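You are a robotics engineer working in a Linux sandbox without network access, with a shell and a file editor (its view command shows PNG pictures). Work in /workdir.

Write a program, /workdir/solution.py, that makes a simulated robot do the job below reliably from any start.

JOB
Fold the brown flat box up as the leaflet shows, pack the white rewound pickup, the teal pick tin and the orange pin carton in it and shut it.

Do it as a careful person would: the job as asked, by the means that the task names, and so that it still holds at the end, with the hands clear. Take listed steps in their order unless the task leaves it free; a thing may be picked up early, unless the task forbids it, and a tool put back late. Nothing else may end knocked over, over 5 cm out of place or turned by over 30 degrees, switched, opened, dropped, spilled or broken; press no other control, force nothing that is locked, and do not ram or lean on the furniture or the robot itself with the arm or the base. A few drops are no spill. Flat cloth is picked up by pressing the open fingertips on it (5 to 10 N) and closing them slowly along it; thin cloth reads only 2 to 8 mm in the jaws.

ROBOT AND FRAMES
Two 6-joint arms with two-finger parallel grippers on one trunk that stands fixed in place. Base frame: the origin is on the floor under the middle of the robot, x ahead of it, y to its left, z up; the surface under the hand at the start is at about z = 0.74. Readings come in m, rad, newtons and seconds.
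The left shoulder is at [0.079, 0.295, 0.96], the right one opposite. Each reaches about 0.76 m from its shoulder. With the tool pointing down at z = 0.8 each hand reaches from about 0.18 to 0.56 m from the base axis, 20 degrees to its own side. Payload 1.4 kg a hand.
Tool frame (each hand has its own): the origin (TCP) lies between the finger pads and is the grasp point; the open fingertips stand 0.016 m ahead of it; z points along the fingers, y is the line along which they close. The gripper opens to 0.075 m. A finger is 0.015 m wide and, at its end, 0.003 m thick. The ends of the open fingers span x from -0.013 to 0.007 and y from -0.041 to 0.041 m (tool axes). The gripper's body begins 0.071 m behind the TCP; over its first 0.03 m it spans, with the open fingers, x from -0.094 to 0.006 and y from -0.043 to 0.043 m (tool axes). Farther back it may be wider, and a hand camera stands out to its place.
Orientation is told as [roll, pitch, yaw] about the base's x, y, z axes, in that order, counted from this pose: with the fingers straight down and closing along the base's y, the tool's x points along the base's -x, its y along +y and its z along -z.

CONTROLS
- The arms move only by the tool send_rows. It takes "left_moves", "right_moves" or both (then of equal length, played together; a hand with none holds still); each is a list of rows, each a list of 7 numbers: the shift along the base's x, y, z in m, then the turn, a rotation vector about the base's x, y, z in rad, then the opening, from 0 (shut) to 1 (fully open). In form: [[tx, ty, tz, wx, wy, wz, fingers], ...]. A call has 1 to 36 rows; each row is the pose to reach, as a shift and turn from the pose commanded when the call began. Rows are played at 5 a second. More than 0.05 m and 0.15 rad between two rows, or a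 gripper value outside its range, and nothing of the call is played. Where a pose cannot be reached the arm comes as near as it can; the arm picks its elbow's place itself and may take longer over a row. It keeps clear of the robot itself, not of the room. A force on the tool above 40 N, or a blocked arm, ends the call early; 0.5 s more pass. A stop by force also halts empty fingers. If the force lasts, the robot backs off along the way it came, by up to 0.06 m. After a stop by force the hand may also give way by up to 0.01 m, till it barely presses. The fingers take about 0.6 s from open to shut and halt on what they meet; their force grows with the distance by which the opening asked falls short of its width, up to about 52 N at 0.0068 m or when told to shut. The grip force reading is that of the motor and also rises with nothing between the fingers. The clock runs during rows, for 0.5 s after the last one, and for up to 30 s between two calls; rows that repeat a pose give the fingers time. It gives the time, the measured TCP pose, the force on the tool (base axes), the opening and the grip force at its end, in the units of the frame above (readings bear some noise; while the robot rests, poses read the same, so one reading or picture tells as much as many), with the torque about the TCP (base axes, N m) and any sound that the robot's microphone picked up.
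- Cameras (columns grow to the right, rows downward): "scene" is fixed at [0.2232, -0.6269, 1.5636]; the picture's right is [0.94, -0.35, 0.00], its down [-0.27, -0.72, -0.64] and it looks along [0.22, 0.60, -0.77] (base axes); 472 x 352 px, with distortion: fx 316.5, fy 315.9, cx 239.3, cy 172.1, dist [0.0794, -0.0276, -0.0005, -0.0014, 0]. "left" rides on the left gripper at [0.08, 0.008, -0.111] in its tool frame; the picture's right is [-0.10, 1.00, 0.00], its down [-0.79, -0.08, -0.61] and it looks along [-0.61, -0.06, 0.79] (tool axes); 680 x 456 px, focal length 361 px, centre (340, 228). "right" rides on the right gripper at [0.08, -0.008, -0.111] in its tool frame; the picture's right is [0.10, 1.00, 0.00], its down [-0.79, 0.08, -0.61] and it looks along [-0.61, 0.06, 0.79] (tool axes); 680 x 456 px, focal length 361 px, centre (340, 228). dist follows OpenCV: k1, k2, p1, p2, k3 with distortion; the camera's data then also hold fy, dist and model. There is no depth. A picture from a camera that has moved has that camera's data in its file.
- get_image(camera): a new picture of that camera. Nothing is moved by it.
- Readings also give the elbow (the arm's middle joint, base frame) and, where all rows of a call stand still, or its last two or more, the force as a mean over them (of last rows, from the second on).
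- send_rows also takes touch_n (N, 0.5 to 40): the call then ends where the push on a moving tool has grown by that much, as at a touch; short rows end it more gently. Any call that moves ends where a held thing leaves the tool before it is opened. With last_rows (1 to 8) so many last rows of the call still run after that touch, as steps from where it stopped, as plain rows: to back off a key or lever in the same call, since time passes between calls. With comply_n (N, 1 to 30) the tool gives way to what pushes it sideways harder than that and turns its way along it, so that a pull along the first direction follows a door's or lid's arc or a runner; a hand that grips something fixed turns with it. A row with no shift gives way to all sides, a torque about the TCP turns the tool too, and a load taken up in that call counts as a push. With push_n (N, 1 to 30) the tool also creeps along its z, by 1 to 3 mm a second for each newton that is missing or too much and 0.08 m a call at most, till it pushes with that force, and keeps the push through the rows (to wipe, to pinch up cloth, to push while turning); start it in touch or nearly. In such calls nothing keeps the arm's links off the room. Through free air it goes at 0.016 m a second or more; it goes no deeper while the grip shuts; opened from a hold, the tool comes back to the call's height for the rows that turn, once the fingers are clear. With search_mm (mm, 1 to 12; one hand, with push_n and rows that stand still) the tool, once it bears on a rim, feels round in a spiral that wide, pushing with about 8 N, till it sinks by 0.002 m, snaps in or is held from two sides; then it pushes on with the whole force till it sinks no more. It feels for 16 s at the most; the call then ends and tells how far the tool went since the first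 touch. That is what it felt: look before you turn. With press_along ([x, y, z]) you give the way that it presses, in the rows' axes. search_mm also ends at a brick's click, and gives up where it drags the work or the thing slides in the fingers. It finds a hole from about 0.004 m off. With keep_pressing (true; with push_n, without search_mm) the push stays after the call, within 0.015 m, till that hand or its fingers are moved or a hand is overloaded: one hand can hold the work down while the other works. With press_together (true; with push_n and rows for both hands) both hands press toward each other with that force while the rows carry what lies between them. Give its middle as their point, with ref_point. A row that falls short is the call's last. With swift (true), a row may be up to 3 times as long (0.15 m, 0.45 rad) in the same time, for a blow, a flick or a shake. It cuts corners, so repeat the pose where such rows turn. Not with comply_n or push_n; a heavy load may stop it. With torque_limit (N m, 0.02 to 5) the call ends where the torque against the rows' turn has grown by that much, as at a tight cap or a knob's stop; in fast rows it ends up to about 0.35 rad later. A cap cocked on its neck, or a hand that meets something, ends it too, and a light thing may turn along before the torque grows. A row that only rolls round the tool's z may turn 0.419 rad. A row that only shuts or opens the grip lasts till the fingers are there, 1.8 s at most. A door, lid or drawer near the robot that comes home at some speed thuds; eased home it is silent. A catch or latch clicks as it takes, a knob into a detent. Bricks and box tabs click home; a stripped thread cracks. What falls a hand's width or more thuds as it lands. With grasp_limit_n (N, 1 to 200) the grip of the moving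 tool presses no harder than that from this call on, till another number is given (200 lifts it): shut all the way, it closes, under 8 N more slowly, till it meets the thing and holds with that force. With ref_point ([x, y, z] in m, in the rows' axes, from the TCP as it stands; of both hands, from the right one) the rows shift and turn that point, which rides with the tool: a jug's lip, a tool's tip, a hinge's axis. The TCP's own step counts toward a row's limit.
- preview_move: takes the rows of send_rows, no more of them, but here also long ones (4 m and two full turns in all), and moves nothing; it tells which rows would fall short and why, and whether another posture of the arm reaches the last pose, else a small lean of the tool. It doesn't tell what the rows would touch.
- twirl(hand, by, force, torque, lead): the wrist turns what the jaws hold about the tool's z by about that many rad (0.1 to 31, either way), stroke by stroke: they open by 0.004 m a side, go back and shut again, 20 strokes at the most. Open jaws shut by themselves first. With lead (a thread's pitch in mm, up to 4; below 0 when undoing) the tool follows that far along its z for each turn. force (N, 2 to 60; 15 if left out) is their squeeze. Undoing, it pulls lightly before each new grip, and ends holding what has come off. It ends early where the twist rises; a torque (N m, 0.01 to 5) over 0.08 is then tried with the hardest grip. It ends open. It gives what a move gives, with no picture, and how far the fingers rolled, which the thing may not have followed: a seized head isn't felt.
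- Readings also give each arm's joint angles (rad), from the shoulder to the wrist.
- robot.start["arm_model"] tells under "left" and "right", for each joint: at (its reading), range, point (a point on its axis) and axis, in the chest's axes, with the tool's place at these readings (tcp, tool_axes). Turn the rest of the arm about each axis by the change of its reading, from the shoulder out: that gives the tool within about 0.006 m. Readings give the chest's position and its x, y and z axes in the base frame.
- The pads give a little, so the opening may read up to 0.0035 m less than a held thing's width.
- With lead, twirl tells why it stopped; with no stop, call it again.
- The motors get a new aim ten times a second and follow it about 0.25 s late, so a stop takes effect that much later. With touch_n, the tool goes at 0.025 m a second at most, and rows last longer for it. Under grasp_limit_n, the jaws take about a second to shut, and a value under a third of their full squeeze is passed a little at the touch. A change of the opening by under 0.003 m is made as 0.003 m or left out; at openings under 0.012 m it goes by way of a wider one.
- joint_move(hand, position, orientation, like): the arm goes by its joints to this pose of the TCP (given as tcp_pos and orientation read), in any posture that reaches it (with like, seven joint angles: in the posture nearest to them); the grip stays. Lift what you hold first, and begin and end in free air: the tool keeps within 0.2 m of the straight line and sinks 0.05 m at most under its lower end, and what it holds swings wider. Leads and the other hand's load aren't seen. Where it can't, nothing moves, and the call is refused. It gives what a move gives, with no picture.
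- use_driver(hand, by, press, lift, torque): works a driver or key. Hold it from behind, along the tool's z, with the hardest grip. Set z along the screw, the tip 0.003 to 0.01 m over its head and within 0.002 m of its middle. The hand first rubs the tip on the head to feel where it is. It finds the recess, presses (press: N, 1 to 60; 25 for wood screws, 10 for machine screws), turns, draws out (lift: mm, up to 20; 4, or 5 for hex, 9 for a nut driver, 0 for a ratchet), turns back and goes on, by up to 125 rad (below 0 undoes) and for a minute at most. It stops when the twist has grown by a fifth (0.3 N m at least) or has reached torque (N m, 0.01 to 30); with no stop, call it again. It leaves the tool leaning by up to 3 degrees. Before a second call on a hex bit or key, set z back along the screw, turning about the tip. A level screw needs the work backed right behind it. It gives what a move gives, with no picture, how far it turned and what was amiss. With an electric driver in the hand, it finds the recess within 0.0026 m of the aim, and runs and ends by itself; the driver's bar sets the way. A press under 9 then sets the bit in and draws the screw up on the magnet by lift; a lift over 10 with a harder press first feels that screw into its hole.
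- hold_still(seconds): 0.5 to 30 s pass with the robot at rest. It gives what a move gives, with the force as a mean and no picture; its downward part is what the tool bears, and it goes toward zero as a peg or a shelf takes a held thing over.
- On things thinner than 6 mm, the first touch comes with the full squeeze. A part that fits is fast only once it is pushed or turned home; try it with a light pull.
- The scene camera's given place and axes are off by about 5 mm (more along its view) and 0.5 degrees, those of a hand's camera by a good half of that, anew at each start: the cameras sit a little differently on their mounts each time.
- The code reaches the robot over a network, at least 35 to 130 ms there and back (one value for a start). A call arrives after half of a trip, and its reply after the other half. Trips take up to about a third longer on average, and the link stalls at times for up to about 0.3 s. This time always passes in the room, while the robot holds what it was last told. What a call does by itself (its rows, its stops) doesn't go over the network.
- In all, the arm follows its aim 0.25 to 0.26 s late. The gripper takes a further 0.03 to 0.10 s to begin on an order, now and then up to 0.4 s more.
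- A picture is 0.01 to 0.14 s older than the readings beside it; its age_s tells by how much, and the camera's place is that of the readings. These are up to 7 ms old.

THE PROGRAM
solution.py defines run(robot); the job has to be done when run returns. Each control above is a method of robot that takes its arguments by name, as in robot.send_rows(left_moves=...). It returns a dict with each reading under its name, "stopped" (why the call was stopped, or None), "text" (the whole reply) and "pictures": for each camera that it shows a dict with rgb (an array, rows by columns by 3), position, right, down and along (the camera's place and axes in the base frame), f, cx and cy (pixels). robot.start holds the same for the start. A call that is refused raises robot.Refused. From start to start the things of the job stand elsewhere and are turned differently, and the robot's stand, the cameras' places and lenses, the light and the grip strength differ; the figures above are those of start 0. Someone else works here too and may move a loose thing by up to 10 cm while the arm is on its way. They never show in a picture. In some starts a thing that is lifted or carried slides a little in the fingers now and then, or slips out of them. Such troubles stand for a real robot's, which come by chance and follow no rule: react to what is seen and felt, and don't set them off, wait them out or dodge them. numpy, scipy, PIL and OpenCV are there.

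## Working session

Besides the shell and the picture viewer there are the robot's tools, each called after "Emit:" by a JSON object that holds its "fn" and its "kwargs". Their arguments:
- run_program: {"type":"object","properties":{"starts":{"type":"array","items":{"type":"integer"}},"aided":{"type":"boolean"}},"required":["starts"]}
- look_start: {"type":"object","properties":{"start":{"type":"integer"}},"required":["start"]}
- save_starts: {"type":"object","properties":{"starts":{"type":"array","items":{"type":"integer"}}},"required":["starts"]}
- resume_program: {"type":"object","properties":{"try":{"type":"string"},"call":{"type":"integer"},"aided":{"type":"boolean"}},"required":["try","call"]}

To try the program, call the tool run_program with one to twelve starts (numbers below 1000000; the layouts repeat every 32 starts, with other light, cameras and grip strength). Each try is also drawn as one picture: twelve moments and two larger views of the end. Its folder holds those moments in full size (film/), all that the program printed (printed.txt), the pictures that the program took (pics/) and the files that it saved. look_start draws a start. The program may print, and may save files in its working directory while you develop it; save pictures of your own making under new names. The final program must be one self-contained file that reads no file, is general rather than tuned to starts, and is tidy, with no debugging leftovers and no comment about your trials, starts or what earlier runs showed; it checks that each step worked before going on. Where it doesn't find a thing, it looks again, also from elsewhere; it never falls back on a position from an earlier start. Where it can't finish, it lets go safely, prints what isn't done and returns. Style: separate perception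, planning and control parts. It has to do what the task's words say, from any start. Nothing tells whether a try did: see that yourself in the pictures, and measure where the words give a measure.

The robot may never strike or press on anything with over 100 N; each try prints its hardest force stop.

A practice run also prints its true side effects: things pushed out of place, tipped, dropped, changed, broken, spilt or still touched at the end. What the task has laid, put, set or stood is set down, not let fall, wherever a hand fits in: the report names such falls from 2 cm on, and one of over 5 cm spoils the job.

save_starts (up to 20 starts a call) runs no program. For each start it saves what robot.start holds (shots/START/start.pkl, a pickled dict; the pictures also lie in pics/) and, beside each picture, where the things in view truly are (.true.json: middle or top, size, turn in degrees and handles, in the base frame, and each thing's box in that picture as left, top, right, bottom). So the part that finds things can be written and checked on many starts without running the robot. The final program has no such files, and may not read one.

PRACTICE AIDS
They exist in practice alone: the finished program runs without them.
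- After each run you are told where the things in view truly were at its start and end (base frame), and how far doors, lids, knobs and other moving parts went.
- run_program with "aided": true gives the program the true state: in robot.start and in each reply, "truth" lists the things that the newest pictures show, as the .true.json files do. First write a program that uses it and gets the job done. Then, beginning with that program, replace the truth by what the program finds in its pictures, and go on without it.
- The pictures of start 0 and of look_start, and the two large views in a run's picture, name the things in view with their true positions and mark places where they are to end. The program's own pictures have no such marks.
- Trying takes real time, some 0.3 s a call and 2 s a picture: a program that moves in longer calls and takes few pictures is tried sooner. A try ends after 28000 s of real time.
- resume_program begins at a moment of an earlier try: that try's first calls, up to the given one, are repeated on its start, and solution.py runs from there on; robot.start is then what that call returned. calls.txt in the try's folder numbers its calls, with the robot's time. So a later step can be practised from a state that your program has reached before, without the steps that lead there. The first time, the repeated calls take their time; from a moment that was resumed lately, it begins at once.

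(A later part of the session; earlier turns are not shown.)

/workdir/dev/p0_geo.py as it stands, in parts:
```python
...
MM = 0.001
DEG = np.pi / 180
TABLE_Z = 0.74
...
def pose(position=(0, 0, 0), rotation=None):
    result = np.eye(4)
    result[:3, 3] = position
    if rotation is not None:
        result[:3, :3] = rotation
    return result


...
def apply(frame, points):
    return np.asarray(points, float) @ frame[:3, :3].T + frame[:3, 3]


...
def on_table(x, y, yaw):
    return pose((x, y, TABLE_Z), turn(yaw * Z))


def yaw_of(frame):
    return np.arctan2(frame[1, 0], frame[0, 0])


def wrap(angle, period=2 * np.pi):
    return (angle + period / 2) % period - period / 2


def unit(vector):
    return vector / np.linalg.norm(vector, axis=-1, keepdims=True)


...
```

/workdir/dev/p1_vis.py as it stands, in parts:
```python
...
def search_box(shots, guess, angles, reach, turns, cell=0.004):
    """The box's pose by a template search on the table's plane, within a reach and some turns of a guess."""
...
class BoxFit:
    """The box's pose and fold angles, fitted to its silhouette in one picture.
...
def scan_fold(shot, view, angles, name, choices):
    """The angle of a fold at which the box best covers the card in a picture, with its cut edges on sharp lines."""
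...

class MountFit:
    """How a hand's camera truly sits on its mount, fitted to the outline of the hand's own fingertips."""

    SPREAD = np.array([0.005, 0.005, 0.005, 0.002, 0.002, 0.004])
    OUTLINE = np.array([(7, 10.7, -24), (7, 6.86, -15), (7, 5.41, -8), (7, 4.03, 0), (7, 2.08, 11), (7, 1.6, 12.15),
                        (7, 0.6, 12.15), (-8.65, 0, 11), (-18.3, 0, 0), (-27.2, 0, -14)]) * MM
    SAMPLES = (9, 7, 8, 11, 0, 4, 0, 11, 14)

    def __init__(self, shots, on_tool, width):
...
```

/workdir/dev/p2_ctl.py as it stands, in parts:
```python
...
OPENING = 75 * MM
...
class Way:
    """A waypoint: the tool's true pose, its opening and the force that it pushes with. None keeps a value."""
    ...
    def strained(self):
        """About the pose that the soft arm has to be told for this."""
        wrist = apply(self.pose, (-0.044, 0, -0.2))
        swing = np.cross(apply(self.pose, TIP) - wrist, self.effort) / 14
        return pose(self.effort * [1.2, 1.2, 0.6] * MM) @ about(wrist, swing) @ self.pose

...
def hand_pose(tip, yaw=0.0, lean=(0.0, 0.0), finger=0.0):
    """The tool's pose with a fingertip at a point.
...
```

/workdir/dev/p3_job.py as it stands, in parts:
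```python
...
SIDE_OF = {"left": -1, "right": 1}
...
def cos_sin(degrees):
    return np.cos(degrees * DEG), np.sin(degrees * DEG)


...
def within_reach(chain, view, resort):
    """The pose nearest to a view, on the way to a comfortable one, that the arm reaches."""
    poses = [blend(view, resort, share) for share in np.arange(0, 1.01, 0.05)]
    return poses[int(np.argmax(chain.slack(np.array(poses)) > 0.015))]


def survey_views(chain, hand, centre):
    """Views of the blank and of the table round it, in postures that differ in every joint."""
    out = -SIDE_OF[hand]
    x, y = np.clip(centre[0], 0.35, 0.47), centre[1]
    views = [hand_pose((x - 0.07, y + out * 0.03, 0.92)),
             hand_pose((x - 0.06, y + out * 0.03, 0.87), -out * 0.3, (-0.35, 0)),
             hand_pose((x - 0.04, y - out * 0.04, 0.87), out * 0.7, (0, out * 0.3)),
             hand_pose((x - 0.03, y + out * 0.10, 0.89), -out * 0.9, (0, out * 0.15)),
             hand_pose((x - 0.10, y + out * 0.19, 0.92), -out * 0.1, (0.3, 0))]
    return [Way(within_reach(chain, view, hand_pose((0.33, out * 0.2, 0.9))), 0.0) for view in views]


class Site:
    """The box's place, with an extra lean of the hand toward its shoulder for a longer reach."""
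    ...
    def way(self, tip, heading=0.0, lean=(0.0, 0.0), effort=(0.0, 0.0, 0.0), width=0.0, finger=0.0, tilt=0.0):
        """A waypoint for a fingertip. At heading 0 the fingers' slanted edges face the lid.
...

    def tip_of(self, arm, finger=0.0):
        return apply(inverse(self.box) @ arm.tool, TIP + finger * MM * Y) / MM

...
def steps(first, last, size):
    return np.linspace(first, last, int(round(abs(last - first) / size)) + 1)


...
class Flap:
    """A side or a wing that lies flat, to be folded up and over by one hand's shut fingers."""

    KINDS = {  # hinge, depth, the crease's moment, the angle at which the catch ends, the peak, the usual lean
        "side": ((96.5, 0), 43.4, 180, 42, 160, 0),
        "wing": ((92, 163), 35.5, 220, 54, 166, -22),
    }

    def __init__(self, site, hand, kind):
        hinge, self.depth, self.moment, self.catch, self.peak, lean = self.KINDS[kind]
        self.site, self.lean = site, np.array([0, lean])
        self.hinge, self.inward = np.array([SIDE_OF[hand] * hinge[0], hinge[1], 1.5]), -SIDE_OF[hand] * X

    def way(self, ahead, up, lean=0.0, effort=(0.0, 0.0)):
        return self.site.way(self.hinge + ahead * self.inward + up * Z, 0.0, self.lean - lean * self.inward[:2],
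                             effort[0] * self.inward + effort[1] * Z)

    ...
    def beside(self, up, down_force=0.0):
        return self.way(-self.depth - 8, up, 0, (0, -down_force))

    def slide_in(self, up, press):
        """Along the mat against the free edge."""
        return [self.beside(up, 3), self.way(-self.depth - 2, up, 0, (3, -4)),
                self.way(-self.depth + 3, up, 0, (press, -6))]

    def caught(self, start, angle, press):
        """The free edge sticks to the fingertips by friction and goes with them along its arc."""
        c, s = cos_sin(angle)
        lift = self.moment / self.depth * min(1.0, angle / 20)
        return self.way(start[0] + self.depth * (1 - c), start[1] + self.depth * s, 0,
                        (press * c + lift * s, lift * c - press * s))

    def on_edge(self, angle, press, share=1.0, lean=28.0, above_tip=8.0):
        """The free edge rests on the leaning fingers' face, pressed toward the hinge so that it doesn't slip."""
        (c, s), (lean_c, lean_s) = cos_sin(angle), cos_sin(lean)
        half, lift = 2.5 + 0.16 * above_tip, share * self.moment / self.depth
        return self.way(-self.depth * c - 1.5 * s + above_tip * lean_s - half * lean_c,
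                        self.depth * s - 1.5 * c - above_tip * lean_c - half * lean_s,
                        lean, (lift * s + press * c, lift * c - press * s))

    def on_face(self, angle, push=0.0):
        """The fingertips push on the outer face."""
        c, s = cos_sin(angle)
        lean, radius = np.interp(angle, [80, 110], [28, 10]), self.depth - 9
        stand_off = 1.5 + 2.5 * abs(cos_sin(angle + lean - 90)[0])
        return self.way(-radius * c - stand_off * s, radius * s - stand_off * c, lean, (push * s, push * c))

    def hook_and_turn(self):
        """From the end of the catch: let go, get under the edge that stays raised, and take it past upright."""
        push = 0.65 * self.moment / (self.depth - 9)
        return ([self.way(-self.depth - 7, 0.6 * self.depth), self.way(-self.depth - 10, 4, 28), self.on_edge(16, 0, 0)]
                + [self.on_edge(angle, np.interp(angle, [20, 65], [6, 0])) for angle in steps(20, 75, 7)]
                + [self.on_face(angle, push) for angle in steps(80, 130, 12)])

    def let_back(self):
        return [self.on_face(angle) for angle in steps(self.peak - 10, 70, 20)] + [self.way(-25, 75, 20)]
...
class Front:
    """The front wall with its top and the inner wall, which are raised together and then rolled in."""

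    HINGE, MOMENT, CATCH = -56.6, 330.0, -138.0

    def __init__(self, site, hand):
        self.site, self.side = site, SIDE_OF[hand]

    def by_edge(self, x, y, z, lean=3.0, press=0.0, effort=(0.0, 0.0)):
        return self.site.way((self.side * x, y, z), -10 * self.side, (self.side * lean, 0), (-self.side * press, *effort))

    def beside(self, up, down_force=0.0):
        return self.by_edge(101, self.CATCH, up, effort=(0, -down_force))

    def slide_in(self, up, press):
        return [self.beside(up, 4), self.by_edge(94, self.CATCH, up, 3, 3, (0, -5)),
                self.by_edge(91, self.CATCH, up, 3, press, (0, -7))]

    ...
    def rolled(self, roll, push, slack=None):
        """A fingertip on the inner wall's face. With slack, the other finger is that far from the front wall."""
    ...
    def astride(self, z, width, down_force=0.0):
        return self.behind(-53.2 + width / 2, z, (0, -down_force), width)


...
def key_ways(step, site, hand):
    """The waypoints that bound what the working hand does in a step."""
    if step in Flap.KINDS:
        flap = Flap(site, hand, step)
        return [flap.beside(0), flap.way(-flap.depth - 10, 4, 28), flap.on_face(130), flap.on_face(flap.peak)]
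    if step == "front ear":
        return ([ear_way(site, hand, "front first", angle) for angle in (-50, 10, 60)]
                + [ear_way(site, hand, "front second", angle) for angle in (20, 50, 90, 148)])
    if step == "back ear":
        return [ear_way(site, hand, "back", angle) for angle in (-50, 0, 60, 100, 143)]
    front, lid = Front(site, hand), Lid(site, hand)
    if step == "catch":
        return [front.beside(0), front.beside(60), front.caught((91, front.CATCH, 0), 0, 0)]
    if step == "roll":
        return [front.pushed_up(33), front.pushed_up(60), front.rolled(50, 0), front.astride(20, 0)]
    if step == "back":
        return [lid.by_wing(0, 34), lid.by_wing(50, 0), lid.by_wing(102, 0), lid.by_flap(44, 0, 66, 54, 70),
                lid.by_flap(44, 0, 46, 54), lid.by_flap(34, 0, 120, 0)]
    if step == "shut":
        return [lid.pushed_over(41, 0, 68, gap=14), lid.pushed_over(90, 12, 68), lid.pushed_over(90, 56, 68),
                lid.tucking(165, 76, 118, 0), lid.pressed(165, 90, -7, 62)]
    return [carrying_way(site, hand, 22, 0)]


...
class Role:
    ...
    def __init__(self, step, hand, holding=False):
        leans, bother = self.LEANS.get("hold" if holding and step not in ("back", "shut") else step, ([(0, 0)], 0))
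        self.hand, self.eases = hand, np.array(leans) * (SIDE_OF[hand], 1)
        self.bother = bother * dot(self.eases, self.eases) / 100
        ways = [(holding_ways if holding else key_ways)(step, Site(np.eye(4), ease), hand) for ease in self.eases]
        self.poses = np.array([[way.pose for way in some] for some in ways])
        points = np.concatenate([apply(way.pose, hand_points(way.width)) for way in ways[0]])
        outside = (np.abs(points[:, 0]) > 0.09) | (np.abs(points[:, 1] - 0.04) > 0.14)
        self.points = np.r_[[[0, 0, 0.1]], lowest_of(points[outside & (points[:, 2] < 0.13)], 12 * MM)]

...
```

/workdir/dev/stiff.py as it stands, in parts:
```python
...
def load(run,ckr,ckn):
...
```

```bash
cd /workdir; cp -r dev dev_bak2
python - <<'E'
import re
p='/workdir/dev/p3_job.py'; s=open(p).read()
s=s.replace('''             hand_pose((x - 0.10, y + out * 0.19, 0.92), -out * 0.1, (0.3, 0))]
    return [Way(within_reach(chain, view, hand_pose((0.33, out * 0.2, 0.9))), 0.0) for view in views]
''','''             hand_pose((x + 0.03, y + out * 0.08, 0.89), -out * 1.5),
             hand_pose((x - 0.10, y + out * 0.19, 0.92), -out * 0.1, (0.3, 0))]
    return [Way(within_reach(chain, view, hand_pose((0.33, out * 0.2, 0.9))), OPENING) for view in views]


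def box_view(chain, hand, box, spot):
    """A view across the box from the hand's own side, with the fingertips at a spot (mm)."""
    out = -SIDE_OF[hand]
    tip = apply(box, np.array(spot) * MM * (-out * np.sign(-box[1, 0]), 1, 1))
    view = hand_pose(tip, wrap(yaw_of(box) + np.pi / 2, np.pi) - out * np.pi / 2)
    return Way(within_reach(chain, view, hand_pose((0.34, out * 0.15, tip[2]), -out * 1.0)), 0.0)


def table_view(chain, hand, point):
    """A view of the table round a point."""
    outward = unit((point - chain.points[0]) * (1, 1, 0))
    view = hand_pose((*(point - 0.03 * outward)[:2], TABLE_Z + 0.18), np.arctan2(outward[1], outward[0]))
    resort = hand_pose((*(chain.points[0] + 0.33 * outward)[:2], TABLE_Z + 0.18), yaw_of(view) + np.pi, -0.2 * outward[:2])
    return Way(within_reach(chain, view, resort), 0.0)
''')
s=s.replace('''    def tip_of(self, arm, finger=0.0):''','''    def lifted(self, height):
        return Site(pose(height * MM * Z) @ self.box, self.ease)

    def tip_of(self, arm, finger=0.0):''')
s=s.replace('''        return [flap.beside(0), flap.way(-flap.depth - 10, 4, 28), flap.on_face(130), flap.on_face(flap.peak)]''',
'''        return [flap.beside(0), flap.slide_in(0)[-1], flap.way(-flap.depth - 10, 4, 28), flap.on_face(130),
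                flap.on_face(flap.peak, 14)]''')
s=s.replace('''        return [front.beside(0), front.beside(60), front.caught((91, front.CATCH, 0), 0, 0)]''',
'''        return [front.beside(0, 6), front.beside(60), front.slide_in(0)[-1], front.caught((89, front.CATCH, 0), 0),
                front.caught((89, front.CATCH, 0), 12)]''')
s=s.replace('''front.rolled(50, 0), front.astride(20, 0)]''','''front.rolled(50, 0), front.astride(20, 0, 20)]''')
s=s.replace('''        self.poses = np.array([[way.pose for way in some] for some in ways])''',
'''        self.poses = np.array([[way.pose for way in some] + [way.strained() for way in some if way.effort.any()]
                               for some in ways])''')
# Flap: press constant
s=s.replace('''    def __init__(self, site, hand, kind):
        hinge, self.depth''','''    PRESS = 13.0

    def __init__(self, site, hand, kind):
        hinge, self.depth''')
s=s.replace('''        "wing": ((92, 163), 35.5, 220, 54, 166, -22),
    }

    PRESS''','''        "wing": ((92, 163), 35.5, 220, 54, 166, -22),
    }
    PRESS''')
s=s.replace('''    def slide_in(self, up, press):
        """Along the mat against the free edge."""''','''    def slide_in(self, up):
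        """Along the mat against the free edge."""''')
s=s.replace('''self.way(-self.depth + 3, up, 0, (press, -6))]''','''self.way(-self.depth + 3, up, 0, (self.PRESS, -6))]''')
s=s.replace('''    def caught(self, start, angle, press):
        """The free edge sticks to the fingertips by friction and goes with them along its arc."""
        c, s = cos_sin(angle)
        lift = self.moment / self.depth * min(1.0, angle / 20)''','''    def caught(self, start, angle):
        """The free edge sticks to the fingertips by friction and goes with them along its arc."""
        c, s = cos_sin(angle)
        lift, press = self.moment / self.depth * min(1.0, angle / 20), self.PRESS - 1''')
s=s.replace('''    def hook_and_turn(self):
        """From the end of the catch: let go, get under the edge that stays raised, and take it past upright."""
        push = 0.65 * self.moment / (self.depth - 9)
        return ([self.way(-self.depth - 7, 0.6 * self.depth), self.way(-self.depth - 10, 4, 28), self.on_edge(16, 0, 0)]
                + [self.on_edge(angle, np.interp(angle, [20, 65], [6, 0])) for angle in steps(20, 75, 7)]
                + [self.on_face(angle, push) for angle in steps(80, 130, 12)])
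''','''    def hook_and_turn(self):
        """Gets under the edge that stays raised after the catch, and takes it far past upright."""
        push = 0.65 * self.moment / (self.depth - 9)
        return ([self.beside(0.6 * self.depth), self.way(-self.depth - 10, 4, 28), self.on_edge(16, 0, 0)]
                + [self.on_edge(angle, np.interp(angle, [20, 65], [6, 0])) for angle in steps(20, 75, 7)]
                + [self.on_face(angle, push) for angle in steps(80, 130, 12)]
                + [self.on_face(angle, np.interp(angle, [130, self.peak], [4, 14])) for angle in steps(135, self.peak, 6)])
''')
s=s.replace('''    HINGE, MOMENT, CATCH = -56.6, 330.0, -138.0
''','''    HINGE, MOMENT, CATCH, PRESS = -56.6, 330.0, -138.0, 10.0
''')
s=s.replace('''    def slide_in(self, up, press):
        return [self.beside(up, 4), self.by_edge(94, self.CATCH, up, 3, 3, (0, -5)),
                self.by_edge(91, self.CATCH, up, 3, press, (0, -7))]

    def caught(self, start, angle, press, away=0.0):''','''    def slide_in(self, up):
        return [self.beside(up, 4), self.by_edge(94, self.CATCH, up, 3, 3, (0, -5)),
                self.by_edge(91, self.CATCH, up, 3, self.PRESS, (0, -7))]

    def caught(self, start, angle, press=PRESS, away=0.0):''')
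open(p,'w').write(s)

p='/workdir/dev/p1_vis.py'; s=open(p).read()
s=s.replace('''class MountFit:''','''def read_box(shot, box, angles, loose, doubts):
    """The best fit of the box near where it was, or failing that within a hand's breadth.

    Loose folds may have moved a little; doubts maps those that may be anywhere to their ranges. All in degrees.
    """
    angles = {name: angle * DEG for name, angle in angles.items()}
    loose = {name: 6 * DEG for name in (*loose, *doubts)}
    spread = np.array([0.015, 0.015, 0.04, 0.006, 0.006, 0.002])
    fit = BoxFit(shot, box, angles, spread, loose)
    if fit.share < 0.8:
        found = search_box([shot], box, angles, 0.13, np.arange(-45, 46, 3))
        fit = max(fit, BoxFit(shot, found, angles, spread, loose), key=lambda fit: fit.count)
    if not doubts:
        return fit
    angles = dict(fit.angles)
    for name, (low, high) in doubts.items():
        angles[name] = scan_fold(shot, fit.view, angles, name, np.arange(low, high + 1, 2) * DEG)
    return BoxFit(shot, on_table(*fit.box[:2, 3], yaw_of(fit.box)), angles, spread, loose, spans=(9, 6, 4, 3))


class MountFit:''')
open(p,'w').write(s)
E
grep -n "left the tool" -r runs/057_start*/printed.txt | head -5; python - <<'E'
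import pickle
for r in ('057_start23','057_start16','057_start2','057_start7'):
    L=pickle.load(open(f'/workdir/runs/{r}/log.pkl','rb'))
    print(r,len(L),[ (i,o['stopped']) for i,(n,k,o) in enumerate(L) if o.get('stopped')], L[-1][2].get('time'))
E
```

```text
057_start23 106 [] 276.1
057_start16 199 [(93, 'stopped in row 4 (left hand): the held thing left the tool; the commanded pose is now the measured one')] 536.2
057_start2 114 [(103, 'stopped in row 7 (left hand): the force on the tool passed its limit at 41 N (the readings are from after the stop); the commanded pose is now the measured one')] 297.0
057_start7 207 [] 545.9
```

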